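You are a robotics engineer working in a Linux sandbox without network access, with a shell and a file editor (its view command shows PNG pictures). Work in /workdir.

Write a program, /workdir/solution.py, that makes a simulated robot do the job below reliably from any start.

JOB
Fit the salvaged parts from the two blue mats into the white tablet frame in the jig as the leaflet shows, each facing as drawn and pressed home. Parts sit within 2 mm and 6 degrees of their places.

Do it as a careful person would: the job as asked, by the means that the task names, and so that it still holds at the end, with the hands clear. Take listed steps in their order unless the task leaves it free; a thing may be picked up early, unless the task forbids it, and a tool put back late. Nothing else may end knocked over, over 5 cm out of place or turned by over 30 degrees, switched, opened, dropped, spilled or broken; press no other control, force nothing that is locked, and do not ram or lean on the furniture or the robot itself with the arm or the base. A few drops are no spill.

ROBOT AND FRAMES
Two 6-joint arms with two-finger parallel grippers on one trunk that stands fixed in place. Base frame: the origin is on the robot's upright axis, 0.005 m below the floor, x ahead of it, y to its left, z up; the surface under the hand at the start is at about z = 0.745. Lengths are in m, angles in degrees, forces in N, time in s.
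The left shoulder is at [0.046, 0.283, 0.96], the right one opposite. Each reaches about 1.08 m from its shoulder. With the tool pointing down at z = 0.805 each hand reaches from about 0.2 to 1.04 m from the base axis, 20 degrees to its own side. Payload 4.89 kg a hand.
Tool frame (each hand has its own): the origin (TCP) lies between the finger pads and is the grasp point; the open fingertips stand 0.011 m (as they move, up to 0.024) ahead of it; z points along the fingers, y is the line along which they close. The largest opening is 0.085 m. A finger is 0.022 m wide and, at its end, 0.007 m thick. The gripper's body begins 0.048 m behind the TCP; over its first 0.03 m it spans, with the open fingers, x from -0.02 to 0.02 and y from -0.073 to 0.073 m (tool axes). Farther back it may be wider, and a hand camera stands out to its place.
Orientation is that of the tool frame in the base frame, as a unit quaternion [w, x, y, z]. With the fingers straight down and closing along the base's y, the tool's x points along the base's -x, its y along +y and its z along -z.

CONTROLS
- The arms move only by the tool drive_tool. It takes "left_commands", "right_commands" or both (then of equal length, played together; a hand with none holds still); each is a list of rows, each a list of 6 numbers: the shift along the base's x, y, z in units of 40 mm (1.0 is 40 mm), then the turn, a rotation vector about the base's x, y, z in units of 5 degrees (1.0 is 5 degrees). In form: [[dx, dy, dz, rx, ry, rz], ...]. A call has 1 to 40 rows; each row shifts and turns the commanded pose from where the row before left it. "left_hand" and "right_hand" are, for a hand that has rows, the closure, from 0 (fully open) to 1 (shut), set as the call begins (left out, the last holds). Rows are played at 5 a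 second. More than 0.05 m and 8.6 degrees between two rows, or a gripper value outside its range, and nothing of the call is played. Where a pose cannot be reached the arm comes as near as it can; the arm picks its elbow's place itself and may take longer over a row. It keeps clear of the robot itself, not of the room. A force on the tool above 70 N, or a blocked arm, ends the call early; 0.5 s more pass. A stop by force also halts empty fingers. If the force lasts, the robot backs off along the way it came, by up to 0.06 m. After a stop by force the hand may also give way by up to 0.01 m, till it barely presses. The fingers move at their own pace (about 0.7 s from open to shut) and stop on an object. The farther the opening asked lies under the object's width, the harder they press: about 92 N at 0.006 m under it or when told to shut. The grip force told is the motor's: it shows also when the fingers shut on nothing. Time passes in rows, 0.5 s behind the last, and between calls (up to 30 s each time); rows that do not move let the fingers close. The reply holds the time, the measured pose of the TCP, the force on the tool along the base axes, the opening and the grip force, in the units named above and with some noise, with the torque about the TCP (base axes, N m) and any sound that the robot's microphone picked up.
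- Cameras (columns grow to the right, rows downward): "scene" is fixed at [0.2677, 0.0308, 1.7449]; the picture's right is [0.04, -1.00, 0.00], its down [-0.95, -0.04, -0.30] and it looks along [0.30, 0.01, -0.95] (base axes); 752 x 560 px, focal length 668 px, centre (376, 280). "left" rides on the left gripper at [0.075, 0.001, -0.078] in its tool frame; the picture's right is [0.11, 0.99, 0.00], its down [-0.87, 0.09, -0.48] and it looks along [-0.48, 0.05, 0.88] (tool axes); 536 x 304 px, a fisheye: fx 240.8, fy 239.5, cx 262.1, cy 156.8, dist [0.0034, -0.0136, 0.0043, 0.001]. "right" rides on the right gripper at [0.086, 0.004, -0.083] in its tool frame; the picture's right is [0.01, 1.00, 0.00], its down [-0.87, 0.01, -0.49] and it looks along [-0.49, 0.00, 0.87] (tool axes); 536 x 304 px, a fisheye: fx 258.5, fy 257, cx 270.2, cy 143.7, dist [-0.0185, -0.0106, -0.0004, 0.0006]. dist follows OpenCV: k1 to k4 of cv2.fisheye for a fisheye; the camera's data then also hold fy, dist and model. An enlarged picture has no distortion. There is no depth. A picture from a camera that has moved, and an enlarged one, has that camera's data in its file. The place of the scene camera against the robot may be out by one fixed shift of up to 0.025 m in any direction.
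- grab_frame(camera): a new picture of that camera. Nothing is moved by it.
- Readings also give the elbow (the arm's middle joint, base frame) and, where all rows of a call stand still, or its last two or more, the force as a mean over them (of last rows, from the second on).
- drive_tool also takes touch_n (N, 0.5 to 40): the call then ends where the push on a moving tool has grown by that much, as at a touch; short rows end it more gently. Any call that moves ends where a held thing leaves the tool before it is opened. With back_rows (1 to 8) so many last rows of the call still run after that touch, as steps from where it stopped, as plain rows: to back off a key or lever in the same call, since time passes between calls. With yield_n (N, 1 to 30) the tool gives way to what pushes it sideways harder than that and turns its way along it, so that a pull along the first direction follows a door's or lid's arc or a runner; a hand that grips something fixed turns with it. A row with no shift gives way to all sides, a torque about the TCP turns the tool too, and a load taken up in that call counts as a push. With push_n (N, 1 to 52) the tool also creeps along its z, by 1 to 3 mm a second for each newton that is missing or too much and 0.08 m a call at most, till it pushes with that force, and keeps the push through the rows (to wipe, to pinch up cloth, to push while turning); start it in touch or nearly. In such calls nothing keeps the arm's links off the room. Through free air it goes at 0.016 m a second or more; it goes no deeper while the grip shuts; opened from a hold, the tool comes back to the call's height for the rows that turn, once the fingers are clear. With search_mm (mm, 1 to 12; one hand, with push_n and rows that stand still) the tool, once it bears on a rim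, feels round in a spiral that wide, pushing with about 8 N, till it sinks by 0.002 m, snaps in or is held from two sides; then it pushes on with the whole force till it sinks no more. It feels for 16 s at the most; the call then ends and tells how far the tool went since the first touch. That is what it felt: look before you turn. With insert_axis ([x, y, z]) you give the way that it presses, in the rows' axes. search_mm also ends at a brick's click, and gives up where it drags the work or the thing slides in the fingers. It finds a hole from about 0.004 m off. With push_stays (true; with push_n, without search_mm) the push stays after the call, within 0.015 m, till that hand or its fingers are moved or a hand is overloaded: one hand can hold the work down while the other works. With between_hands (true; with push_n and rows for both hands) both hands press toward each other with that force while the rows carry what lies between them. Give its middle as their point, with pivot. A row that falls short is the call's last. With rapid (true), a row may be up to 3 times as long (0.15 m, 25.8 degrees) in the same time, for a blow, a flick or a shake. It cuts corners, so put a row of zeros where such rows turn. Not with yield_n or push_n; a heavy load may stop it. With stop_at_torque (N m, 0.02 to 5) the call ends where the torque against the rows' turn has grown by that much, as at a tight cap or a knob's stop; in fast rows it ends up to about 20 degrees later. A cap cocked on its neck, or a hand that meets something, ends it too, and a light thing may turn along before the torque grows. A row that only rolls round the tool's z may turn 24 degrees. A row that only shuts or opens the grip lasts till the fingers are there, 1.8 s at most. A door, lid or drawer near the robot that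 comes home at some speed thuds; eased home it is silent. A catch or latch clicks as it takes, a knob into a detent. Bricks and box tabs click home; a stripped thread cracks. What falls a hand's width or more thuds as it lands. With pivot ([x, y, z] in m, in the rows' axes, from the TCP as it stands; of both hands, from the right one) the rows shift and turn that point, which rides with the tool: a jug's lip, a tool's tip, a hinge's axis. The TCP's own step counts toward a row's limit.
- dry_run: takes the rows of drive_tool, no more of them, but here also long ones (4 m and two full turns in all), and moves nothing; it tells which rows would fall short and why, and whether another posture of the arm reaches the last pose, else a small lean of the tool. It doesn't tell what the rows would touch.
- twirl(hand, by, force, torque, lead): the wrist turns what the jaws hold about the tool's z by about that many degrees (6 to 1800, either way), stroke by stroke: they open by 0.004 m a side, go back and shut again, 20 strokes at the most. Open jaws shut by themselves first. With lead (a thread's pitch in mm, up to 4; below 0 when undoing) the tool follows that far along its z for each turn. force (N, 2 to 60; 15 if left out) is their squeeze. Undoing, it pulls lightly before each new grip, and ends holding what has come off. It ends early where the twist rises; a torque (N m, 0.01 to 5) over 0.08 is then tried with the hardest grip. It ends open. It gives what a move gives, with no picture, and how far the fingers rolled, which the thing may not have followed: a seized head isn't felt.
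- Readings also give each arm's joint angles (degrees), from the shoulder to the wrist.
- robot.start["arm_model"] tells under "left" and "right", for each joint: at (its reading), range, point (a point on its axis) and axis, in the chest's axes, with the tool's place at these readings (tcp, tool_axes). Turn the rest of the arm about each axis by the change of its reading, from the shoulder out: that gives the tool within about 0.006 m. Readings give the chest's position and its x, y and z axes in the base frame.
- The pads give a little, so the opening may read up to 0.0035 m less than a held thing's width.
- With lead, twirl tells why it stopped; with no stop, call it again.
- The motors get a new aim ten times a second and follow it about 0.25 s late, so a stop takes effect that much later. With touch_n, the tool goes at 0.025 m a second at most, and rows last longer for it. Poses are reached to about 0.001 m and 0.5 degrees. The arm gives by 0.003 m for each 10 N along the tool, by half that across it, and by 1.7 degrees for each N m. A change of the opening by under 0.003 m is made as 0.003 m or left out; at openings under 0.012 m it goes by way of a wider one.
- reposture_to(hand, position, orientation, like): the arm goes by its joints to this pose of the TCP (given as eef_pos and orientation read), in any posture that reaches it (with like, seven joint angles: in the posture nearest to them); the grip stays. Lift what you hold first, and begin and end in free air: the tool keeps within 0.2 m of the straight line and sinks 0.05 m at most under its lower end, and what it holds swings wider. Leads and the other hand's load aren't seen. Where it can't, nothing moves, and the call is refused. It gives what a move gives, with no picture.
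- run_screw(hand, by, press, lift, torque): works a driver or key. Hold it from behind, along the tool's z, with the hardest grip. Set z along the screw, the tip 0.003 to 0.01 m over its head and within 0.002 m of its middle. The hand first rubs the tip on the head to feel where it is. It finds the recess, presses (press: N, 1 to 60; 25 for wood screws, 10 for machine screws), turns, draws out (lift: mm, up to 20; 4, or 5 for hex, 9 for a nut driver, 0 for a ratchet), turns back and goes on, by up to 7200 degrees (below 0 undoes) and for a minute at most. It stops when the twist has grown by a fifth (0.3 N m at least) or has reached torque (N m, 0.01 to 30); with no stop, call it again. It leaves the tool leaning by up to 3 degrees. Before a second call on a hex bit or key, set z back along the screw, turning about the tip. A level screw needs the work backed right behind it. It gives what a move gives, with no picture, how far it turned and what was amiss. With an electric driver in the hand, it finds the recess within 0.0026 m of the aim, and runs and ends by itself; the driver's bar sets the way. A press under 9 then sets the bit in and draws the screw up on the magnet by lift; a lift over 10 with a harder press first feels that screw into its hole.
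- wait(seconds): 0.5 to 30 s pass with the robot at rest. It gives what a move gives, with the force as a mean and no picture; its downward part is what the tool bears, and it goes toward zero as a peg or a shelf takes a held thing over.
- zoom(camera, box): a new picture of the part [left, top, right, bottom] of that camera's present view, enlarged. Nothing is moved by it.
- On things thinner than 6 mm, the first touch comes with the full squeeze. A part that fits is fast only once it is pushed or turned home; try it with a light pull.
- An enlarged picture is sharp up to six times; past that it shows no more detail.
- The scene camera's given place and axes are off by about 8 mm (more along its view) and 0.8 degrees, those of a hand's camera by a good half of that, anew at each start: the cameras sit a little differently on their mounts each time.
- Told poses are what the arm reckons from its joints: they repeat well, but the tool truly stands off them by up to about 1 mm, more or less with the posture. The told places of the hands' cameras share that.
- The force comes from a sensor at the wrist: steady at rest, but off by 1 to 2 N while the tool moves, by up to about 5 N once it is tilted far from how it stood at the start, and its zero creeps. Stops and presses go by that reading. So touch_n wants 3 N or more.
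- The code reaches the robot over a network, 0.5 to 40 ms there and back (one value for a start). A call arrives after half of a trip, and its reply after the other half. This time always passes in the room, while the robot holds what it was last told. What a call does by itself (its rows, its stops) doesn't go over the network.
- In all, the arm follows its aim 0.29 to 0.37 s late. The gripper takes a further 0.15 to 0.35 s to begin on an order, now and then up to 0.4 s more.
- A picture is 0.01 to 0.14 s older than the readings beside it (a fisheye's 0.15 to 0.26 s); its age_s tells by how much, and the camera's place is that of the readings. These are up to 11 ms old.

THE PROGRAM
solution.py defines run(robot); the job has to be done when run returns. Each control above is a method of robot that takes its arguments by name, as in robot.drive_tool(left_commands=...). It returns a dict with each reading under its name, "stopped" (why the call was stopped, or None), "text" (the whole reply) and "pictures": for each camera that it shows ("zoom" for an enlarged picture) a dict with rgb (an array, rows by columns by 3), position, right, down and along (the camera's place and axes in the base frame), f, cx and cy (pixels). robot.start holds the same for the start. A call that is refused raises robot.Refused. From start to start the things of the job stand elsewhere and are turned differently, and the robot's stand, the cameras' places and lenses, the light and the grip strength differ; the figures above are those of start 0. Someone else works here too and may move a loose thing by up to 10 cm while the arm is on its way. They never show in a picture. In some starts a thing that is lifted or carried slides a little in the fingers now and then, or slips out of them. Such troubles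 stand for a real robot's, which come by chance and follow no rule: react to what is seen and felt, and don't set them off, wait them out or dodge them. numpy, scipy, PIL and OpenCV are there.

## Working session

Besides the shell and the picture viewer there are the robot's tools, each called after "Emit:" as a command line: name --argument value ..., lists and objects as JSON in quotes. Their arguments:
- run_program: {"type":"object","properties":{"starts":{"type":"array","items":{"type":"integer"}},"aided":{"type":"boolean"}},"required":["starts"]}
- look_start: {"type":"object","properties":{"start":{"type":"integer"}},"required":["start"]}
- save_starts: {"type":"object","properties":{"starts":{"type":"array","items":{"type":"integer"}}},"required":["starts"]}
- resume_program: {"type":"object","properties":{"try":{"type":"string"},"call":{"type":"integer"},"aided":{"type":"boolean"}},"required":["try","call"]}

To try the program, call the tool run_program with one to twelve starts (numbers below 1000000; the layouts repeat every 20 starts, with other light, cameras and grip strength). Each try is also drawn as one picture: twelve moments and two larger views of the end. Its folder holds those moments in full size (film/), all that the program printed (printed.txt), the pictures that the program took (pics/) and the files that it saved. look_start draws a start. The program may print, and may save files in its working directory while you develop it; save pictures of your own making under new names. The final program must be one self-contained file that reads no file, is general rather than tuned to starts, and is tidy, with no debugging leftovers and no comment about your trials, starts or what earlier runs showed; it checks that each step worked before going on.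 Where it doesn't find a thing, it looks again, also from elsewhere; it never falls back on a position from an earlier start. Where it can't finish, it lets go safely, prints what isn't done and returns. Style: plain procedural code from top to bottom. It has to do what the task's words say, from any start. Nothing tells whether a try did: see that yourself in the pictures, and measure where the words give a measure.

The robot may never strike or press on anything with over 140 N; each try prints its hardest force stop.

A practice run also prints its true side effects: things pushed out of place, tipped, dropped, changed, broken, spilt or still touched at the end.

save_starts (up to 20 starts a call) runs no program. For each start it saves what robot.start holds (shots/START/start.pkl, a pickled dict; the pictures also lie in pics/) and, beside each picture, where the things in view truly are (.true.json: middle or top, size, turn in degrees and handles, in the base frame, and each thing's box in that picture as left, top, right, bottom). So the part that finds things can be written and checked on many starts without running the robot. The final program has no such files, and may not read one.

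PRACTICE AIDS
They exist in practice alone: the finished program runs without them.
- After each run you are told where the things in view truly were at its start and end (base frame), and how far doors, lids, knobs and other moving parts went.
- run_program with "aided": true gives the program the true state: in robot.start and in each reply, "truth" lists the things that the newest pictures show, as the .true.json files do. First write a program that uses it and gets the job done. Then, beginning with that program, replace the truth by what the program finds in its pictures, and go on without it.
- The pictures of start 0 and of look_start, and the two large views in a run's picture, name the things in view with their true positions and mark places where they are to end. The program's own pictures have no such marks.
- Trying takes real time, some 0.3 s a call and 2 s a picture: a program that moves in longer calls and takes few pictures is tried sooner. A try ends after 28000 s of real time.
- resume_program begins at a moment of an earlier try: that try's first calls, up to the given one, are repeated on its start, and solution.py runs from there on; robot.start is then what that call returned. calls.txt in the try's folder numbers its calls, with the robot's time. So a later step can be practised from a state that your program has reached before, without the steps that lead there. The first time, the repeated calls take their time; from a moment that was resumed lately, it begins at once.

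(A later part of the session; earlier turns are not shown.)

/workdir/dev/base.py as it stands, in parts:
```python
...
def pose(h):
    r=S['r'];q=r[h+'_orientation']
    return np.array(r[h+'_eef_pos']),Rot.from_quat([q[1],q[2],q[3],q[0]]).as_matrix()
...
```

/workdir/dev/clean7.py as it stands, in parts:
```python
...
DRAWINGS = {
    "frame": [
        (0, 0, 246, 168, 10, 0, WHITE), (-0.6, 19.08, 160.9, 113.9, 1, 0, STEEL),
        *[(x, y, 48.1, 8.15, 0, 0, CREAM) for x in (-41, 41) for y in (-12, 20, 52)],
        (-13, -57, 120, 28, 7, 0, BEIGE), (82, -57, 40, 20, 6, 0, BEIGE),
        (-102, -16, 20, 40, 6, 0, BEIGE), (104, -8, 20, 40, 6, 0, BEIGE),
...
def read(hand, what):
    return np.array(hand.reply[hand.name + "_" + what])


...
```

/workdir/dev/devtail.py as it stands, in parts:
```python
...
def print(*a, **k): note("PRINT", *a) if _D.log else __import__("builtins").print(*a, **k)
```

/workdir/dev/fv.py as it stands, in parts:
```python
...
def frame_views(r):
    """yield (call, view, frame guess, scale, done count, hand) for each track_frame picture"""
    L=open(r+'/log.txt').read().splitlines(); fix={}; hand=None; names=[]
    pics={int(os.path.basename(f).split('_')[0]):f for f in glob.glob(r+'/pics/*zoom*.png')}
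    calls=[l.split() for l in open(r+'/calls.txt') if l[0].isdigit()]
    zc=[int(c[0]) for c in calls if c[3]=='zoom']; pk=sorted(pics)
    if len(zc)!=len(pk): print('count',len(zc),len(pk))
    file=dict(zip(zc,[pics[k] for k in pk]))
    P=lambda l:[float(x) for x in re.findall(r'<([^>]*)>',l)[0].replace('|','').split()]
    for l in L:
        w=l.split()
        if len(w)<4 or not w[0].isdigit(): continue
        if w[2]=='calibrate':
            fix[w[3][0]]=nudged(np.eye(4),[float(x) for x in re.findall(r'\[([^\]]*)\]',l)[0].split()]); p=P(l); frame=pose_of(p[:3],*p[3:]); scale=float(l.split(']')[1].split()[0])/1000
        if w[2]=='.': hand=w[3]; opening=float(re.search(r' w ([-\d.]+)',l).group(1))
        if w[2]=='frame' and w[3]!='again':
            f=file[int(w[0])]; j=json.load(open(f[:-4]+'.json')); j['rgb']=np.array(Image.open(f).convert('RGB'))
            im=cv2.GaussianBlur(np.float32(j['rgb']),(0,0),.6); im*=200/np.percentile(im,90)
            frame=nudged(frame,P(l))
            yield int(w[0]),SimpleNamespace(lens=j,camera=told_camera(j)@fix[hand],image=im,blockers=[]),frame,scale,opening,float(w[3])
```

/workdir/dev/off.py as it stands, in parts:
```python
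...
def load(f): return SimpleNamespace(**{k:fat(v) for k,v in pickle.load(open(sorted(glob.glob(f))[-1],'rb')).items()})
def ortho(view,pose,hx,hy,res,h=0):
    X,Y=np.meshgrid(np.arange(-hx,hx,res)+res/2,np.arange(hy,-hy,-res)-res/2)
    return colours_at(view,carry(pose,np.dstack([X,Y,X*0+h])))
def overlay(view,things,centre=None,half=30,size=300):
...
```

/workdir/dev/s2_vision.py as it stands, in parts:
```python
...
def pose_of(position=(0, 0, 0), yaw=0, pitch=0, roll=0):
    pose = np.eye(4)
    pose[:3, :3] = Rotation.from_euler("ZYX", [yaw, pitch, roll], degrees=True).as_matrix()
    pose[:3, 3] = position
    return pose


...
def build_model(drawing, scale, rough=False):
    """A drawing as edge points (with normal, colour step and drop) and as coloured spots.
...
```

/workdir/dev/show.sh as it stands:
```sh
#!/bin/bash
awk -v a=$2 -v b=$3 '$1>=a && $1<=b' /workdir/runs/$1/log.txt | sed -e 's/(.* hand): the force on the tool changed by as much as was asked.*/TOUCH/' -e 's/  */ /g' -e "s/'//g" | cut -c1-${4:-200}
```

```bash
cd /workdir/dev; cat > a.py <<'E'
exec(open('/workdir/dev/off.py').read())
from PIL import Image
r='../runs/036_start304'
fs=sorted(glob.glob(r+'/k*change*'))[:2]; print(fs)
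s=load(r+'/k*survey*')
c=pose_of((590,-230,750),-90)
ims=[ortho(s.views[1],c,200,190,0.75)]
k=load(fs[0])
ims+=[ortho(v,c,200,190,0.75) for v in k.views]
Image.fromarray(np.clip(np.hstack(ims),0,255).astype(np.uint8)).save('/tmp/v.png')
E
python3 a.py; ./show.sh 036_start304 205 256 150 | grep -v "^[0-9]* [0-9]* \. . 4 {push" | head -60
```

```text
['../runs/036_start304/k0264_change_headphone_jack.pkl', '../runs/036_start304/k0420_change_camera_module.pkl']
205 362 frame 0.994 <0.60 0.47 -0.19 | 0.03 0.02 0.00>
206 362 see 0.882 <-0.24 -0.05 -0.57 | 179.94 0.31 -0.23>
206 362 released <-0.23 -0.09 -0.00 | -0.06 -0.31 0.23>
207 367 . r 14 {right_hand: 1.0} [544.8 128.7 789.4] [0. 0.1 0.4] w 0.0 g 66 
208 368 . r 1 {right_hand: 1.0} [544.8 128.8 789.5] [0.1 0.2 0.5] w 0.0 g 66 
209 370 . r 14 {touch_n: 4} [545.1 129.3 782.3] [0.5 0.2 1.5] w 0.0 g 73 stopped in row 12 TOUCH
209 370 top 1.564 False
211 373 pressed [-2.6 -0.6 13.6] True [0. 0. 0.]
212 375 . r 5 [545.2 129.4 781.3] [0.4 0.2 1.6] w 0.0 g 72 
213 378 . r 14 [544.7 129. 823.5] [-0.3 0.1 0.1] w 0.0 g 66 
214 382 . r 14 {right_hand: 0.0} [ 626.5 -45.4 1099.3] [ 0.3 -0.1 0.3] w 85.1 g 0 
216 382 ===== flex link right face 0 seat 6.712 <0.00 0.00 0.00 | 90.00 0.00 0.00>
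217 385 . r 10 {right_hand: 0.0} [ 590.9 -172.5 823.2] [ 0.4 -0.4 0.4] w 85.1 g 0 
218 385 see 0.922 <0.13 -0.30 -1.45 | 0.29 0.21 0.13>
219 387 . r 5 [ 547.1 -170.7 786.4] [-0.3 0.5 0.5] w 85.1 g 0 
220 387 see 0.832 <-0.05 -0.01 0.41 | -0.89 1.72 0.59>
220 387 seen <546.46 -170.62 747.58 | -81.51 0.00 0.00> moved <0.14 -0.32 -1.06 | 0.29 0.00 0.00>
221 389 . r 3 {right_hand: 1.0} [ 545.9 -170.1 782.6] [0.3 0.2 0.3] w 0.0 g 66 
222 390 . r 1 {right_hand: 1.0} [ 546. -170.1 782.6] [0.2 0.1 0.3] w 0.0 g 66 
223 393 . r 14 {touch_n: 4} [ 546. -170.2 774.6] [0.6 0.1 1.4] w 0.0 g 66 stopped in row 11 TOUCH
223 393 touched 0.401
224 394 . r 1 [ 545.7 -170.1 784.3] [ 0. 0.2 -0.2] w 0.0 g 66 
225 395 . r 3 {right_hand: 0.46} [ 546.6 -171.3 788.4] [0.3 0.3 0.1] w 46.1 g 0 
226 396 . r 1 {right_hand: 0.46} [ 546.6 -171.2 788.4] [ 0.2 0.3 -0.1] w 46.1 g 0 
227 400 . r 20 {touch_n: 4} [ 546.9 -171.1 768.4] [-0.2 0.2 0.4] w 46.1 g 0 
228 402 . r 1 {right_hand: 0.58} [ 546.8 -170.7 768.5] [-0.1 1.5 0.8] w 39.0 g 17 
228 402 grip -0.081 17.2 depth 4.798 [-0.1 1.5 0.8] <-0.29 0.00 -20.62 | -90.00 0.00 0.00>
229 404 . r 8 [ 546.3 -171.1 778.2] [ 0. 0. -1.5] w 39.0 g 17 
229 404 load [-0.14 -0.22 -1.5 ]
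230 405 . r 1 [ 546.2 -171.1 796.2] [ 0.2 0.2 -1.5] w 39.0 g 17 
231 408 . r 11 [549.7 26.8 799.6] [0. 0.1 0.5] w 39.0 g 16 
232 408 frame 0.990 <0.34 -0.06 0.20 | 0.01 0.04 0.02>
233 409 . r 4 [551.3 25. 784. ] [-0.1 0.4 0.2] w 39.0 g 16 
234 409 frame 0.980 <-0.16 0.35 -0.20 | -0.00 -0.03 0.04>
235 409 hover 0.606 <-0.31 -0.02 -0.04 | -0.96 0.40 0.16> grip 16.3
236 411 . r 3 [550.9 27.3 783.3] [0.1 0. 0.4] w 39.0 g 16 
237 413 . r 9 {touch_n: 4} [551. 27.1 778.4] [ 0. -0.2 1.5] w 39.0 g 16 stopped in row 8 TOUCH
237 413 landed <-1.02 -0.02 3.26 | 0.08 0.10 -0.14> tips 1.533 [ 0. -0.2 1.5] False
238 414 . r 1 {right_hand: 0.49} [551. 27.1 778.4] [0. 0.1 0.7] w 43.2 g 0 
239 416 . r 5 [551. 27.3 806. ] [0.1 0. 0. ] w 43.2 g 0 
240 417 . r 1 {right_hand: 0.59} [551. 27.3 806.1] [0.1 0.2 0. ] w 35.2 g 0 
241 419 . r 5 {right_hand: 0.0} [593.9 17.5 829. ] [ 0.4 -0.2 -0.1] w 85.1 g 0 
242 419 frame 0.998 <-0.54 -0.23 0.23 | -0.06 -0.01 -0.05>
243 419 see 0.725 <-0.00 0.08 0.29 | 1.16 -0.11 -0.13>
243 419 released <-0.01 0.10 -0.00 | 1.16 -0.11 -0.13>
244 424 . r 15 {right_hand: 1.0} [551.2 26.9 790.5] [0.1 0.5 0.6] w 0.0 g 66 
245 425 . r 1 {right_hand: 1.0} [551.2 26.9 790.5] [-0.1 0.2 0.7] w 0.0 g 66 
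246 428 . r 14 {touch_n: 4} [551.5 27.3 782.7] [-0.1 0.4 1.5] w 0.0 g 73 stopped in row 12 TOUCH
246 428 top 1.314 False
248 431 pressed [-2.4 -1.7 14. ] True [0. 0. 0.]
249 433 . r 5 [551.2 26.9 781.7] [0.1 0.5 0.9] w 0.0 g 73 
250 436 . r 14 [550.9 26.9 823.3] [0.2 0.2 0.1] w 0.0 g 66 
251 440 . r 14 {right_hand: 0.0} [ 590.7 -42.6 1100.6] [ 0.2 0.5 -0.2] w 85.1 g 0 
253 440 ===== headphone jack left face 0 seat 7.281 <0.00 0.00 0.00 | 0.00 0.00 0.00>
254 444 . r 16 [ 400.2 -503.1 945.4] [0.3 0.5 0.1] w 85.1 g 0 
255 448 . l 19 {left_hand: 0.0} [ 482.4 -122.4 821.7] [-0.4 -0.8 2.5] w 85.1 g 0 
256 448 see 0.000 <-0.00 0.00 0.00 | 0.00 0.00 0.00>
256 448 PRINT Trying again: the headphone jack is not where it was.
256 448 ERR the headphone jack is not where it was
```

View /tmp/v.png

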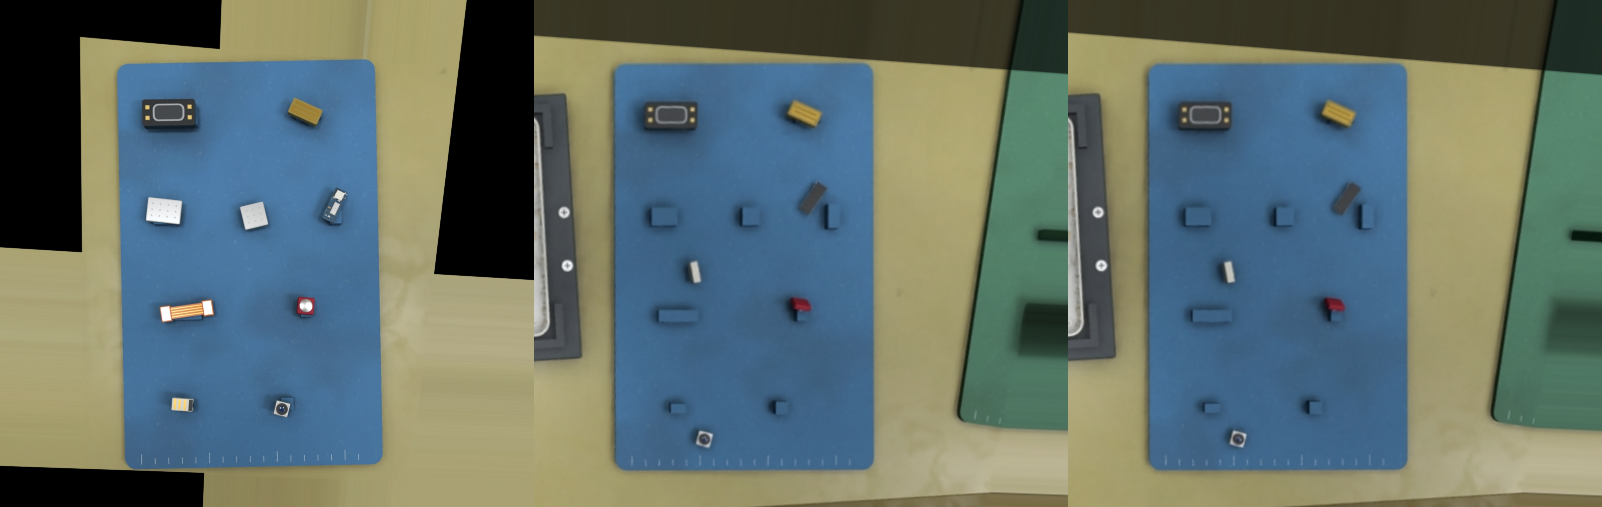

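```bash
cd /workdir/dev; cat > a.py <<'E'
exec(open('/workdir/dev/off.py').read())
from PIL import Image
r='../runs/036_start304'
a=load(r+'/k0218_see*'); b=load(r+'/k0220_see*'); h=load(r+'/k0235_hover*'); k=load(r+'/k0264_change*')
m=build_model(DRAWINGS['flex link'],a.scale); print(a.scale)
ims=[overlay(x.views[0],[],centre=x.pose[:3,3],half=32,size=480) for x in (a,b,h)]
ims.append(overlay(k.views[0],[(m,a.pose)],half=32,size=480))
Image.fromarray(np.hstack(ims)).save('/tmp/v.png')
E
python3 a.py; cd ../runs; python3 - <<'E'
import glob,re
import numpy as np
from collections import defaultdict
D=defaultdict(list)
for f in sorted(glob.glob('03[0-6]*/log.txt')+glob.glob('02[7-9]*/log.txt')):
    name=None
    for l in open(f):
        w=l.split()
        if len(w)>3 and w[2]=='=====': name=w[3]
        if len(w)>3 and w[2]=='load':
            v=[float(x) for x in re.findall(r'\[([^\]]*)\]',l)[0].split()]; D[name].append(v)
            if v[2]<-(0.95 if name=='battery' else 0.55): print(f[:13],w[0],name,v)
for k,v in D.items():
    v=np.array(v); print(k,len(v),np.median(v[:,2]).round(2),np.percentile(v[:,2],[0,2,98,100]).round(2),np.percentile(np.hypot(v[:,0],v[:,1]),[50,98,100]).round(2))
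E
```

```text
0.9770215918428925
028_start127/ 151 charging [-0.48, -0.37, -0.82]
028_start127/ 208 main [0.01, -0.01, -0.66]
028_start127/ 291 square [-0.3, 0.13, -0.63]
028_start127/ 446 square [-0.06, -0.25, -1.28]
028_start127/ 490 square [-0.38, -0.02, -1.23]
028_start127/ 776 long [-0.05, -0.32, -0.66]
028_start127/ 1618 flex [0.07, -0.65, -0.77]
028_start127/ 1715 side [0.15, 0.06, -1.37]
028_start127/ 2056 camera [-0.3, -0.31, -0.76]
028_start141/ 147 main [0.21, 0.19, -0.9]
028_start141/ 220 square [-0.09, -0.23, -0.6]
028_start141/ 372 flex [0.0, 0.43, -1.05]
028_start141/ 441 headphone [0.14, 0.01, -1.04]
028_start141/ 482 headphone [-0.56, -0.09, -0.92]
028_start141/ 946 camera [-0.47, 0.14, -0.68]
028_start141/ 987 camera [-0.17, 0.01, -0.69]
028_start141/ 1046 aerial [-0.22, 0.2, -0.79]
028_start141/ 1101 buzzer [-0.1, 0.05, -0.86]
028_start141/ 1161 narrow [-0.22, 0.28, -1.33]
028_start141/ 1180 narrow [-0.15, -0.4, -0.68]
028_start141/ 1239 speaker [-0.18, 0.19, -0.9]
028_start141/ 1310 speaker [0.09, 0.33, -0.77]
028_start141/ 1434 battery [0.03, -0.06, -1.32]
028_start141/ 1504 battery [-0.29, -0.26, -1.03]
028_start151/ 149 main [0.09, -0.16, -0.77]
028_start151/ 962 side [-0.05, 0.02, -0.56]
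028_start151/ 1029 camera [-0.04, -0.09, -0.73]
028_start151/ 1162 buzzer [0.07, 0.03, -0.63]
028_start151/ 1220 narrow [-0.27, 0.03, -0.74]
028_start151/ 1419 battery [0.03, -0.31, -1.14]
028_start154/ 332 long [0.1, -0.2, -0.77]
028_start154/ 386 flex [-0.36, 0.48, -0.67]
028_start154/ 462 headphone [0.17, -1.08, -0.68]
028_start154/ 531 headphone [-0.41, -0.58, -0.67]
028_start154/ 1350 buzzer [-0.2, 0.14, -0.71]
028_start154/ 1413 narrow [-0.24, -0.46, -0.66]
028_start154/ 1565 speaker [0.36, 0.27, -1.21]
028_start154/ 1702 battery [0.12, -0.92, -1.5]
028_start155/ 140 charging [-0.61, 0.29, -0.79]
028_start155/ 234 main [-0.36, 0.11, -0.74]
028_start155/ 311 square [0.39, -0.22, -1.19]
028_start155/ 380 long [0.6, -0.71, -1.36]
028_start155/ 420 long [0.06, 0.21, -0.83]
028_start155/ 566 flex [0.22, -0.04, -0.72]
028_start155/ 862 aerial [-0.28, -0.38, -0.76]
028_start155/ 1286 narrow [-0.14, 0.54, -1.92]
028_start155/ 1303 narrow [0.08, -0.5, -0.93]
028_start155/ 1409 speaker [0.19, 0.28, -0.62]
028_start155/ 1481 speaker [-0.01, -0.49, -1.48]
028_start155/ 1593 speaker [-0.08, 0.31, -0.61]
028_start155/ 1648 speaker [0.69, 0.04, -0.59]
028_start155/ 1667 speaker [-0.75, -0.75, -0.61]
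028_start155/ 1738 battery [0.45, 2.76, -2.19]
028_start155/ 1755 battery [0.89, 4.02, -1.87]
028_start155/ 1772 battery [1.48, 3.11, -2.59]
028_start155/ 1800 battery [0.92, 3.31, -2.32]
028_start155/ 1817 battery [0.32, 0.7, -1.55]
028_start155/ 1893 battery [-0.63, -0.24, -1.21]
028_start155/ 2012 battery [-0.12, 0.5, -1.11]
028_start155/ 2065 battery [0.0, 0.13, -0.97]
028_start155/ 2117 battery [-0.16, 0.46, -1.02]
028_start155/ 2143 battery [0.03, 0.13, -1.11]
028_start155/ 2161 battery [-0.8, 0.3, -1.22]
028_start155/ 2187 battery [-0.21, -0.1, -1.08]
030_start228/ 445 narrow [-0.52, -0.86, -0.7]
030_start228/ 482 speaker [-0.24, -0.31, -0.72]
031_start221/ 260 headphone [-0.52, -0.09, -0.59]
031_start221/ 541 speaker [0.32, 1.09, -0.76]
031_start221/ 592 battery [0.04, 0.07, -1.55]
031_start221/ 643 battery [-0.11, 0.32, -1.23]
031_start227/ 106 charging [-0.22, 0.04, -0.66]
031_start227/ 147 main [0.54, 0.57, -0.64]
031_start227/ 408 flex [-0.44, 0.16, -0.92]
031_start230/ 118 main [-0.33, -0.13, -0.92]
031_start231/ 119 main [-0.25, -0.82, -0.69]
031_start231/ 310 side [-0.38, -0.23, -0.69]
031_start231/ 377 side [-0.04, 0.25, -0.67]
031_start231/ 457 side [-0.08, -0.55, -1.76]
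031_start231/ 527 side [-0.74, 0.78, -1.46]
031_start231/ 865 battery [0.23, -0.45, -1.38]
031_start232/ 113 main [0.6, -0.25, -1.62]
031_start232/ 224 flex [0.76, 0.57, -0.94]
031_start232/ 296 side [0.04, -0.04, -1.43]
031_start232/ 452 narrow [-0.35, -0.13, -0.75]
031_start232/ 488 speaker [-0.45, 0.95, -0.94]
031_start232/ 540 speaker [0.13, -0.55, -0.58]
031_start233/ 636 battery [-0.24, -0.22, -1.07]
031_start235/ 308 side [-0.18, 0.02, -0.79]
031_start237/ 296 side [0.26, -0.21, -1.44]
031_start237/ 407 buzzer [0.15, -0.13, -0.6]
031_start238/ 400 aerial [0.06, 0.27, -0.72]
031_start239/ 112 main [-0.4, -0.28, -0.62]
031_start239/ 488 headphone [0.09, 0.47, -0.58]
031_start239/ 799 speaker [-0.54, -0.06, -0.76]
031_start239/ 819 speaker [-0.85, 0.01, -1.18]
031_start239/ 922 battery [-0.2, 0.06, -1.48]
032_start242/ 344 headphone [0.27, -0.32, -0.7]
032_start242/ 682 headphone [0.16, 0.04, -0.62]
032_start247/ 687 battery [-0.18, -0.18, -1.11]
032_start249/ 96 charging [0.45, 0.1, -0.66]
032_start249/ 312 side [0.33, -0.43, -0.7]
032_start249/ 364 camera [-0.08, -0.44, -0.84]
032_start249/ 472 buzzer [-0.16, -0.16, -0.68]
032_start252/ 115 main [-0.67, 0.34, -0.87]
032_start252/ 157 square [-0.06, -0.68, -0.95]
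032_start252/ 216 long [-0.57, 0.05, -1.05]
032_start252/ 339 side [-0.26, 0.16, -1.33]
032_start252/ 747 camera [-0.17, -0.05, -0.6]
032_start252/ 811 camera [-0.3, 0.58, -0.56]
032_start252/ 875 camera [0.63, 0.06, -0.72]
032_start252/ 939 camera [0.55, -0.25, -0.64]
032_start252/ 1131 camera [0.18, -0.43, -0.63]
032_start252/ 1259 camera [-0.14, 0.34, -0.8]
032_start252/ 1323 camera [-0.16, 0.0, -0.84]
032_start252/ 1447 camera [0.24, 0.68, -0.57]
032_start252/ 1571 camera [0.43, 0.33, -0.88]
032_start259/ 144 main [-0.15, -0.26, -0.77]
032_start259/ 186 square [-0.38, -0.63, -0.84]
032_start259/ 362 headphone [0.52, 0.29, -0.67]
032_start259/ 424 side [0.1, 0.0, -0.62]
032_start259/ 529 buzzer [0.55, 0.19, -0.66]
032_start259/ 775 battery [-0.05, -0.63, -1.33]
032_start267/ 717 battery [-0.06, -0.25, -0.97]
032_start274/ 77 charging [-0.45, -0.9, -0.87]
032_start274/ 445 buzzer [-0.18, -0.39, -0.89]
032_start274/ 482 narrow [-1.06, -0.12, -0.72]
032_start274/ 712 battery [-0.5, 0.05, -1.36]
032_start279/ 76 charging [0.51, 0.21, -0.59]
032_start279/ 160 square [0.19, -0.82, -1.21]
032_start279/ 291 flex [0.16, -0.27, -0.8]
032_start279/ 742 battery [0.62, 0.61, -1.37]
034_start239/ 111 main [-0.27, 0.3, -0.94]
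034_start239/ 227 long [0.19, -0.59, -1.62]
034_start239/ 394 side [-0.35, 0.48, -1.08]
034_start239/ 605 narrow [0.17, 0.42, -1.02]
034_start242/ 585 speaker [-0.19, 0.15, -0.72]
034_start252/ 77 charging [-0.21, 0.45, -1.42]
034_start252/ 219 long [-0.29, 0.61, -0.71]
034_start252/ 333 side [0.03, 0.14, -0.67]
034_start252/ 517 buzzer [-0.06, -0.35, -1.17]
034_start272/ 116 main [-0.11, -0.57, -0.63]
034_start282/ 640 speaker [0.11, 0.34, -0.71]
034_start287/ 166 square [0.24, 0.05, -1.06]
034_start287/ 226 square [0.1, -0.01, -0.59]
034_start287/ 380 side [-0.06, -0.24, -0.91]
034_start287/ 473 aerial [0.44, 0.59, -0.62]
034_start287/ 620 narrow [0.7, 0.19, -0.94]
034_start287/ 641 narrow [-0.12, 0.1, -1.35]
034_start287/ 660 narrow [-0.44, 0.06, -0.59]
034_start287/ 1063 battery [-0.03, -0.18, -1.07]
034_start294/ 117 main [0.16, 0.13, -0.57]
034_start299/ 76 charging [-0.05, -0.08, -0.74]
034_start299/ 114 main [-0.54, -0.36, -0.72]
034_start299/ 306 headphone [0.55, -0.07, -0.59]
034_start299/ 391 camera [0.77, -0.94, -0.69]
036_start304/ 75 charging [0.69, -0.35, -0.62]
036_start304/ 229 flex [-0.14, -0.22, -1.5]
036_start304/ 480 aerial [-0.81, -0.25, -2.22]
036_start304/ 814 buzzer [0.06, 0.07, -0.64]
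036_start304/ 857 buzzer [-0.68, -0.47, -0.67]
036_start304/ 899 buzzer [0.49, -0.36, -0.58]
036_start304/ 1086 narrow [-0.14, -0.54, -0.62]
036_start304/ 1223 narrow [0.63, 0.96, -0.76]
036_start304/ 1244 narrow [-0.37, 0.08, -0.91]
036_start304/ 1319 narrow [-0.02, 0.45, -0.75]
charging 46 -0.1 [-1.42 -0.92  0.76  0.8 ] [0.44 0.83 1.01]
main 44 -0.38 [-1.62 -1.04  0.11  0.14] [0.37 0.87 0.92]
square 56 -0.08 [-1.28 -1.23  0.71  3.91] [0.37 0.96 1.81]
long 47 -0.11 [-1.62 -1.38  0.6   0.89] [0.37 0.87 0.93]
flex 52 -0.19 [-1.5  -1.05  0.5   0.5 ] [0.41 0.98 1.22]
headphone 65 -0.2 [-1.04 -0.86  0.55  0.56] [0.36 1.09 1.32]
side 46 -0.39 [-1.76 -1.49  0.14  0.33] [0.39 1.17 1.17]
camera 69 -0.16 [-0.88 -0.84  0.64  1.13] [0.36 1.04 1.22]
aerial 45 0.0 [-2.22 -0.96  0.61  0.85] [0.36 0.94 1.3 ]
buzzer 52 -0.06 [-1.17 -0.89  0.46  0.56] [0.37 0.93 0.95]
narrow 63 -0.14 [-1.92 -1.35  0.84  0.91] [0.4  1.28 1.45]
speaker 86 -0.2 [-1.48 -1.19  0.87  0.98] [0.4  1.16 1.4 ]
battery 100 -0.7 [-2.59 -2.19  0.19  0.39] [0.37 3.44 4.12]
```

View /tmp/v.png

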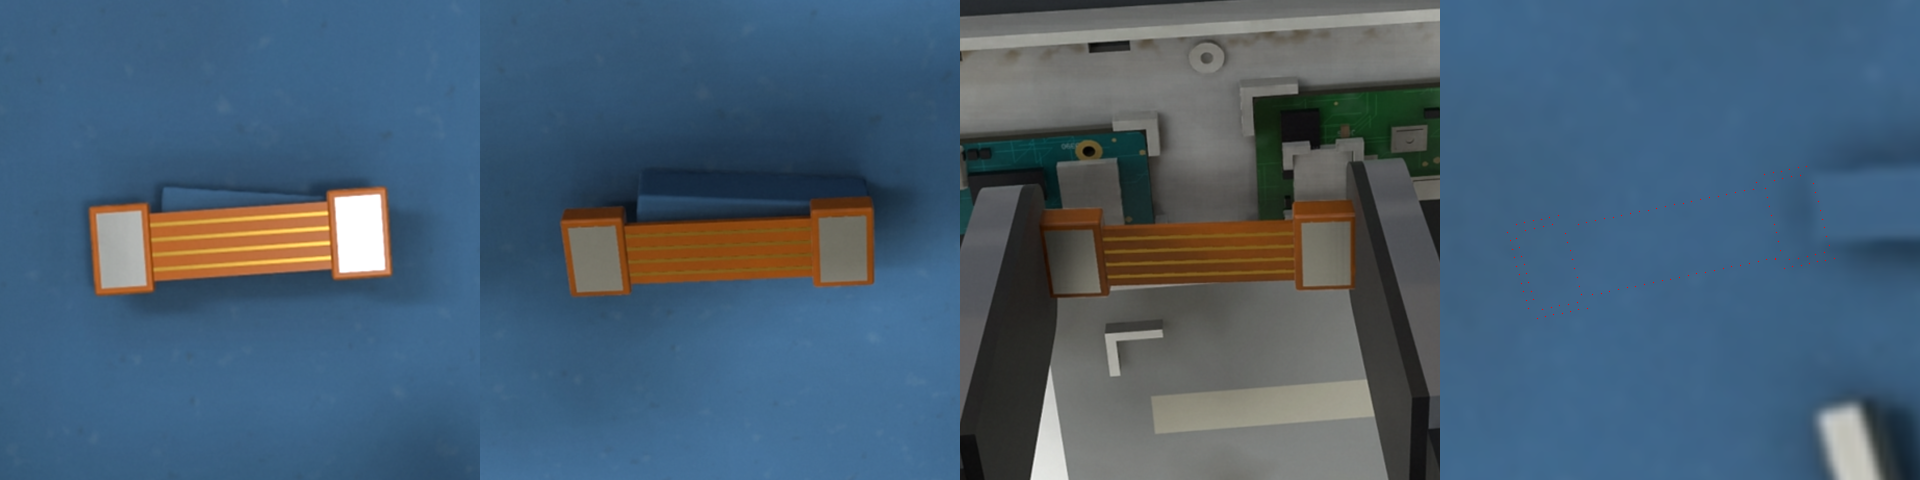

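```bash
cd /workdir/dev; ./show.sh 034_start252 73 79 110; ./show.sh 031_start237 292 298 110; ./show.sh 034_start239 223 229 110; python3 - <<'E'
import pickle
s=pickle.load(open('/workdir/shots/0/start.pkl','rb')); print(list(s))
E
```

```text
73 148 . r 3 {right_hand: 0.44} [ 614.2 -334.2 784.3] [-0.1 0.4 0.2] w 48.4 g 0 
74 148 . r 1 {right_hand: 0.44} [ 614.2 -334.2 784.2] [-0.3 0.2 0.3] w 48.4 g 0 
75 153 . r 19 {touch_n: 4} [ 615. -334. 765.5] [0. 0. 0.6] w 48.4 g 0 
76 154 . r 1 {right_hand: 0.56} [ 615. -334. 765.6] [-0.1 0. 1. ] w 40.8 g 18 
76 154 grip -0.031 17.5 depth 2.972 [-0.1 0. 1. ] <-0.02 0.00 -21.98 | -90.00 0.00 0.00>
77 157 . r 8 [ 615. -333.8 775.2] [-0.3 0.8 -1. ] w 40.8 g 18 
77 157 load [-0.21 0.45 -1.42]
78 158 . r 1 [ 614.2 -333.6 794.5] [-0.6 1.1 0. ] w 40.8 g 18 
79 161 . r 13 [ 519.6 -105.3 795.2] [-1. 0.2 0.1] w 40.8 g 18 
292 524 . l 3 {left_hand: 0.87} [479.3 151.1 794.5] [-0.7 0.6 1.3] w 11.3 g 0 
293 525 . l 1 {left_hand: 0.87} [479.3 151.1 794.5] [-1. 1.2 1.4] w 11.3 g 0 
294 529 . l 16 {touch_n: 4} [479.3 151. 778.5] [-0.3 1.4 0.4] w 11.3 g 0 
295 530 . l 1 {left_hand: 0.97} [479.3 151. 778.5] [-0.2 1.1 0.7] w 3.9 g 68 
295 530 grip -0.282 67.9 depth 3.825 [-0.2 1.1 0.7] <0.83 -0.00 -25.41 | -90.00 0.00 0.00>
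296 532 . l 8 [479.4 150.9 788.2] [-0.7 0.4 -0.3] w 3.9 g 68 
296 532 load [ 0.26 -0.21 -1.44]
297 533 . l 1 [479.2 150.7 805.1] [-0.5 0.5 0.9] w 3.9 g 68 
298 536 . l 12 [680.4 22.3 805. ] [-0.2 0.5 0.8] w 3.9 g 68 
223 425 . r 5 {right_hand: 0.7} [542.6 -5.5 803.9] [-0.1 0.2 2. ] w 25.6 g 0 
224 426 . r 1 {right_hand: 0.7} [542.6 -5.5 804. ] [0.1 0.2 2. ] w 25.6 g 0 
225 431 . r 19 {touch_n: 4} [542.8 -5.5 785. ] [-0.5 0.8 2.3] w 25.6 g 0 
226 432 . r 1 {right_hand: 0.82} [542.8 -5.5 785. ] [-0.2 0.7 2.2] w 18.4 g 28 
226 432 grip -0.001 28.3 depth 3.566 [-0.2 0.7 2.2] <0.89 -0.00 -23.00 | 0.00 0.00 0.00>
227 434 . r 8 [542.7 -5.6 794.4] [ 0.2 -0.7 0.5] w 18.4 g 28 
227 434 load [ 0.19 -0.59 -1.62]
228 435 . r 1 [542.3 -5.6 803.7] [0.2 0.6 0.3] w 18.4 g 28 
229 437 . r 3 [541. -6.9 808.1] [0.1 0.2 0.9] w 18.4 g 28 
['stopped', 'text', 'time', 'left_eef_pos', 'left_orientation', 'left_force', 'left_wrist_torque', 'left_gripper_width', 'left_grasp_force', 'left_joint angles', 'left_elbow', 'right_eef_pos', 'right_orientation', 'right_force', 'right_wrist_torque', 'right_gripper_width', 'right_grasp_force', 'right_joint angles', 'right_elbow', 'chest position', 'chest axes', 'pictures', 'arm_model']
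```

```bash
cd /workdir/dev; cat > pv.py <<'E'
"""pv.py RUN size call call ... : the zoom pictures of those calls side by side"""
import sys,glob,os
import numpy as np, cv2
r='/workdir/runs/'+sys.argv[1]; S=int(sys.argv[2])
pics={int(os.path.basename(f).split('_')[0]):f for f in glob.glob(r+'/pics/*zoom*.png')}
zc=[int(l.split()[0]) for l in open(r+'/calls.txt') if l[0].isdigit() and l.split()[3]=='zoom']
file=dict(zip(zc,[pics[k] for k in sorted(pics)]))
ims=[]
for n in sys.argv[3:]:
    im=cv2.imread(file[int(n)]); k=S/max(im.shape[:2]); im=cv2.resize(im,None,fx=k,fy=k,interpolation=cv2.INTER_AREA)
    o=np.zeros((S,S,3),np.uint8); o[:im.shape[0],:im.shape[1]]=im[:S,:S]; cv2.putText(o,n,(3,14),0,.5,(0,0,255),1); ims.append(o)
c=1800//S
while len(ims)%c and len(ims)>c: ims.append(ims[0]*0)
cv2.imwrite('/tmp/v.png',np.vstack([np.hstack(ims[i:i+c]) for i in range(0,len(ims),c)]))
E
python3 pv.py 035_start301 225 304 306 331 340 342 352 371 373 400 418 453 455 473 482 488 507 516 522 528 557 575 616 654 679 708 761 797 828 874 889 908 949 978 1031 1085 1123 1135 1151 1180 1205
```

```text
Traceback (most recent call last):
  File "/workdir/dev/pv.py", line 10, in <module>
    im=cv2.imread(file[int(n)]); k=S/max(im.shape[:2]); im=cv2.resize(im,None,fx=k,fy=k,interpolation=cv2.INTER_AREA)
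                  ~~~~^^^^^^^^
KeyError: 1135
```

View /tmp/v.png

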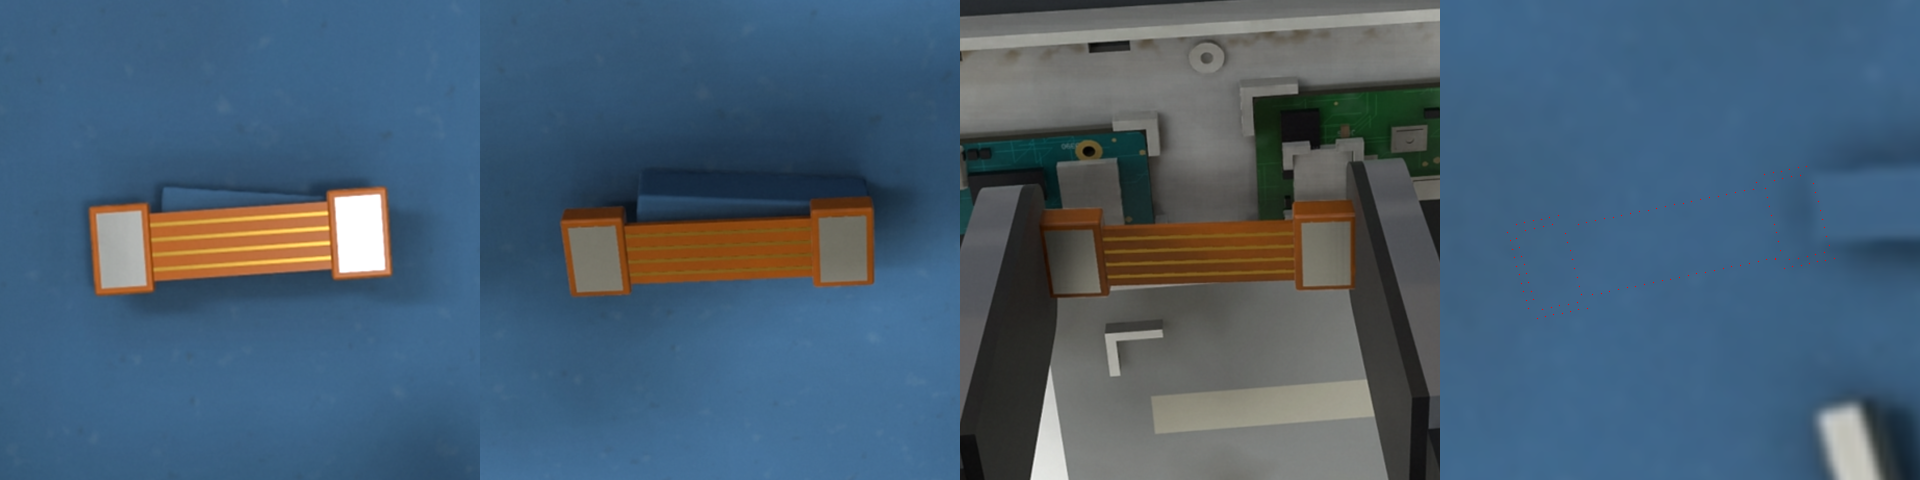

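```bash
cd /workdir/dev; python3 pv.py 035_start301 225 304 306 331 340 342 352 371 373 400 418 453 455 473 482 488 507 516 522 528 557 575 616 654 679 708 761 797 828 874 889 908 949 978 1031 1085 1123 1134 1151 1180 1205
```

```text
(no output)
```

View /tmp/v.png

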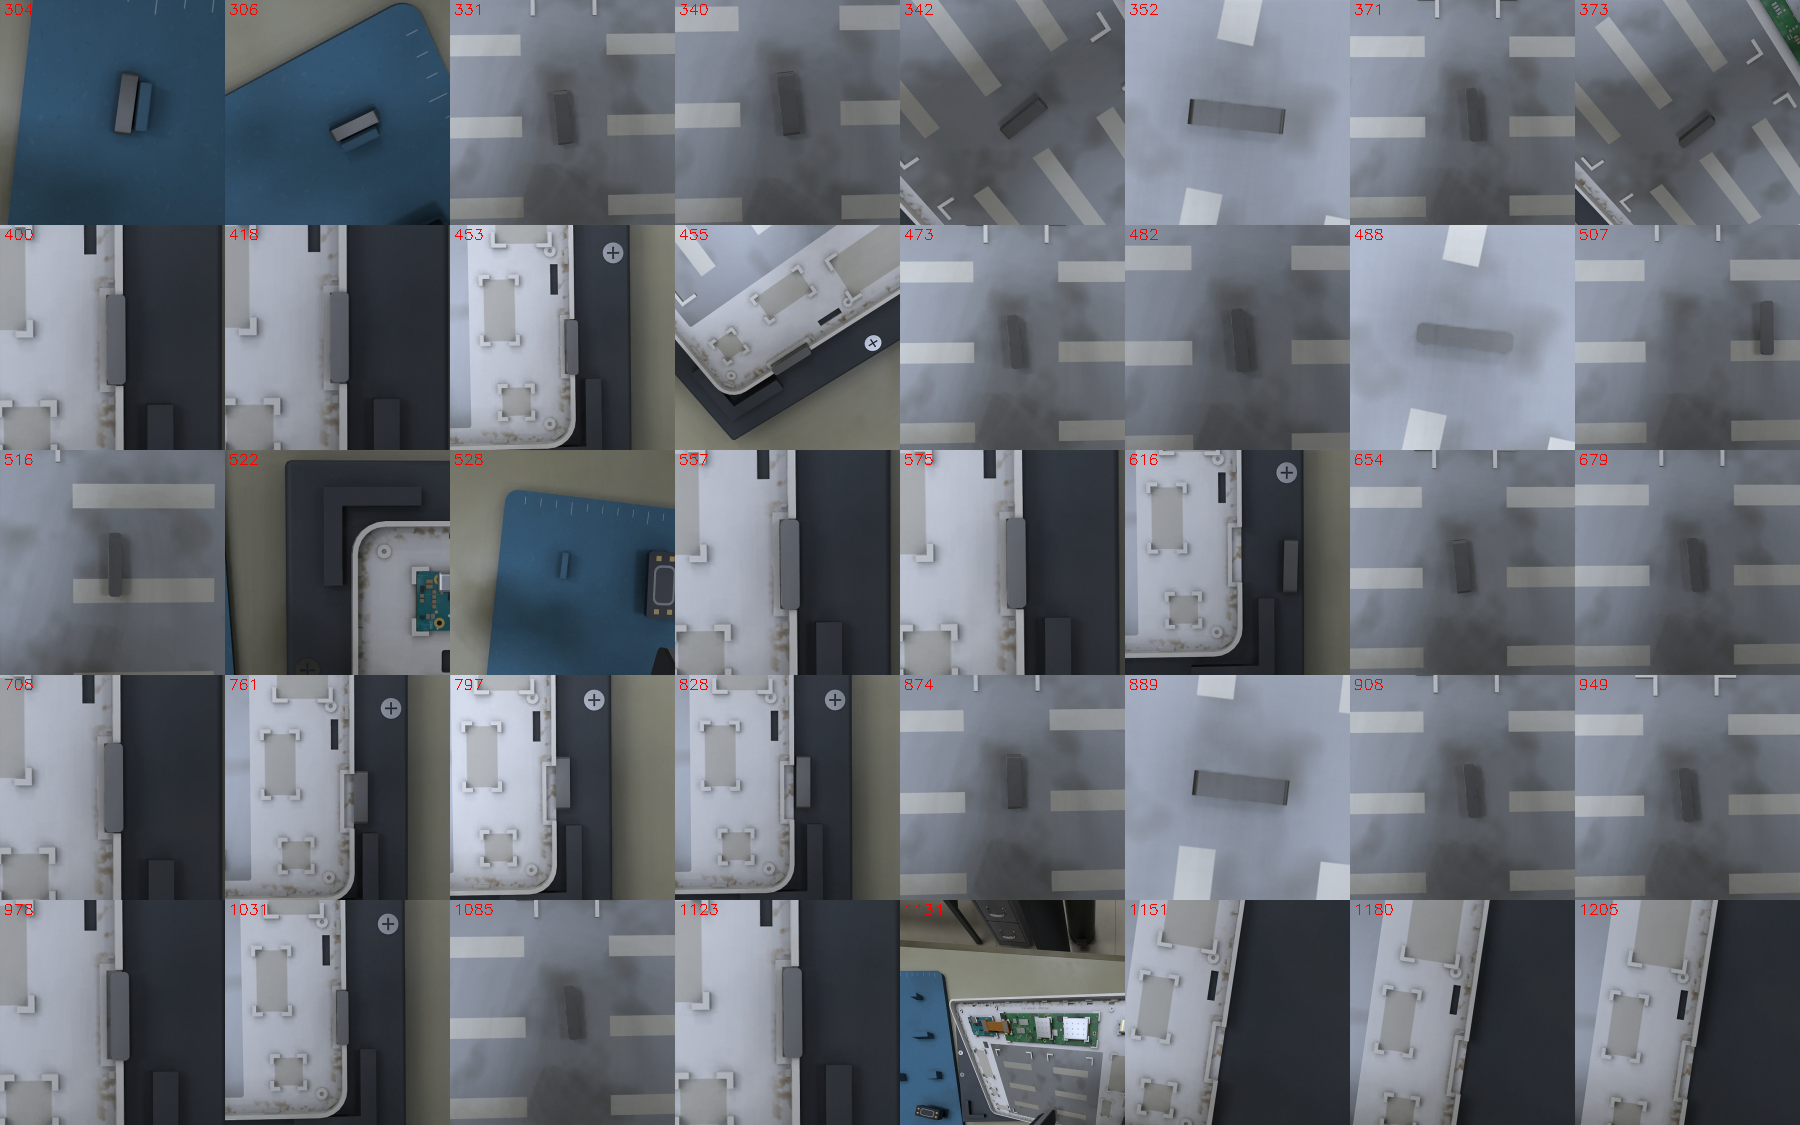

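```bash
cd /workdir/runs; python3 - <<'E'
import glob,re
import numpy as np
for f in sorted(glob.glob('03[0-6]*/log.txt')+glob.glob('02[7-9]*/log.txt')):
    name=None; s=''; oth=[]
    for l in open(f):
        w=l.split()
        if len(w)<4: continue
        if w[2]=='=====':
            name=w[3]
            if name=='side' and 'tip' in w: s+=' TIP'+w[-1]
        if w[2]=='pressed' and name!='side' and 'True' in l: oth.append(float(re.findall(r'\[([^\]]*)\]',l)[0].split()[2]))
        if name!='side': continue
        if w[2]=='landed': s+=' |L%s'%w[5]
        if w[2]=='top': s+=' T%.1f'%float(w[3])
        if w[2]=='pressed': s+=' P%.0f%s'%(float(re.findall(r'\[([^\]]*)\]',l)[0].split()[2]),'*' if 'True' in l else '')
    print(f[:12],s,'  max other %.0f'%max(oth,default=0))
E
cat ../dev/x8.py
```

```text
027_start155    max other 0
028_start127    max other 26
028_start141    max other 38
028_start151  |L4.61 P4*   max other 38
028_start154  |L3.46 P15*   max other 49
028_start155  |L1.86 P6* T0.2 P0*   max other 31
029_start201    max other 0
029_start207    max other 0
029_start208    max other 0
029_start210    max other 0
029_start211    max other 0
029_start213    max other 0
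029_start215    max other 0
029_start217    max other 0
029_start218    max other 0
029_start219    max other 0
030_start228  |L-0.13   max other 52
031_start221  |L1.17 P13* T0.1 P1*   max other 29
031_start227  |L-1.99   max other 42
031_start230  |L-0.03 P5*   max other 36
031_start231  TIP1 |L0.12 P26 T0.0 P51 T-0.1 P50 TIP2 TIP1 |L0.17 P15* T0.0 P2*   max other 49
031_start232  |L0.30 P25 T0.0 P3*   max other 24
031_start233  |L0.23 P5*   max other 24
031_start235  |L0.58 P23 T0.2 P1*   max other 26
031_start237  |L0.73 P26   max other 42
031_start238  |L0.77 P4*   max other 38
031_start239  |L0.67 P7*   max other 18
032_start242  |L-3.30 P26 T-5.0 P13*   max other 50
032_start247  |L0.39 P13*   max other 44
032_start249  |L0.68   max other 48
032_start252  |L-1.19 P27 T-2.2 P4*   max other 37
032_start254  |L-1.22   max other 38
032_start259  |L3.23 P8*   max other 36
032_start262  |L0.03   max other 42
032_start267  |L0.22 P6*   max other 49
032_start274  |L-0.58 P28 T-1.1 P0*   max other 50
032_start279  |L0.45 P15* T-0.3 P1*   max other 38
033_start12/    max other 0
033_start14/    max other 0
033_start19/    max other 0
033_start8/l    max other 0
034_start239  |L0.27 P8*   max other 29
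034_start242  |L-0.73 P4*   max other 50
034_start252  |L-0.65   max other 50
034_start272  |L0.01 P3 T-4.8 P3*   max other 32
034_start282  |L-0.83 P21*   max other 36
034_start287  |L-1.19 P5*   max other 37
034_start294  |L-0.62 P6*   max other 49
034_start299  |L0.49 P4*   max other 25
036_start301  |L0.18 P6*   max other 44
036_start304  |L3.27 P1*   max other 51

_rng = None
DROPS = 1.0
def mishap(hand, part, held, pose, stride):
    global _rng
    if _rng is None: _rng = np.random.default_rng(int(abs(_D.job.frame[0, 3]) * 10) + SEED)
    if stride != 24 or getattr(part, "dropped", False): return
    part.dropped = True
    if _rng.random() > DROPS: return
    a, b = hand_pose(hand), pose @ inverse(held)
    f = _rng.uniform(0.05, 1.0)
    d = (b - a)[:3, 3]; u = d / length(d)
    mid = pose_of(a[:3, 3] + u * max(f * length(d) - 55, 0), angles_of(a)[0] + f * wrapped(sum(wrist_turn(hand, b)) - sum(wrist_turn(hand, a)), 720))
    move(hand, mid, stride=24)
    drive(hand, [row(u * 20)] * 4, opening_of(hand) + 5)
    note("DROP", f)
    raise RuntimeError("dev drop")
SEED = 1
_fit = fit_part
def fit_part(job, part):
    try: _fit(job, part)
    except (RuntimeError, LookupError) as e:
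        note("ERR GAVEUP", traceback.format_exc()); part.snaps = True
def tell(part, tag):
    key = {"charging board": "teal", "narrow board": "narrow", "square shield can": "square", "long shield can": "long"}.get(part.name, part.name.split()[0])
    ts = [t for t in getattr(_D, "truth", []) if key in t["name"] and "centre" in t]
    if not ts: return note(tag, "none")
    t = min(ts, key=lambda t: length(np.array(t["centre"]) * 1000 - part.pose[:3, 3]))
    c = np.array(t["centre"]) * 1000
    note(tag, "tilt", t["tilt"], "face", part.face, "at", np.rint(carry(inverse(_D.job.frame), c)), "err", carry(part.pose, (0, 0, part.model.height / 2)) - c)
_find = find
def find(job, part, places):
    _find(job, part, places); tell(part, "TRUE")
```

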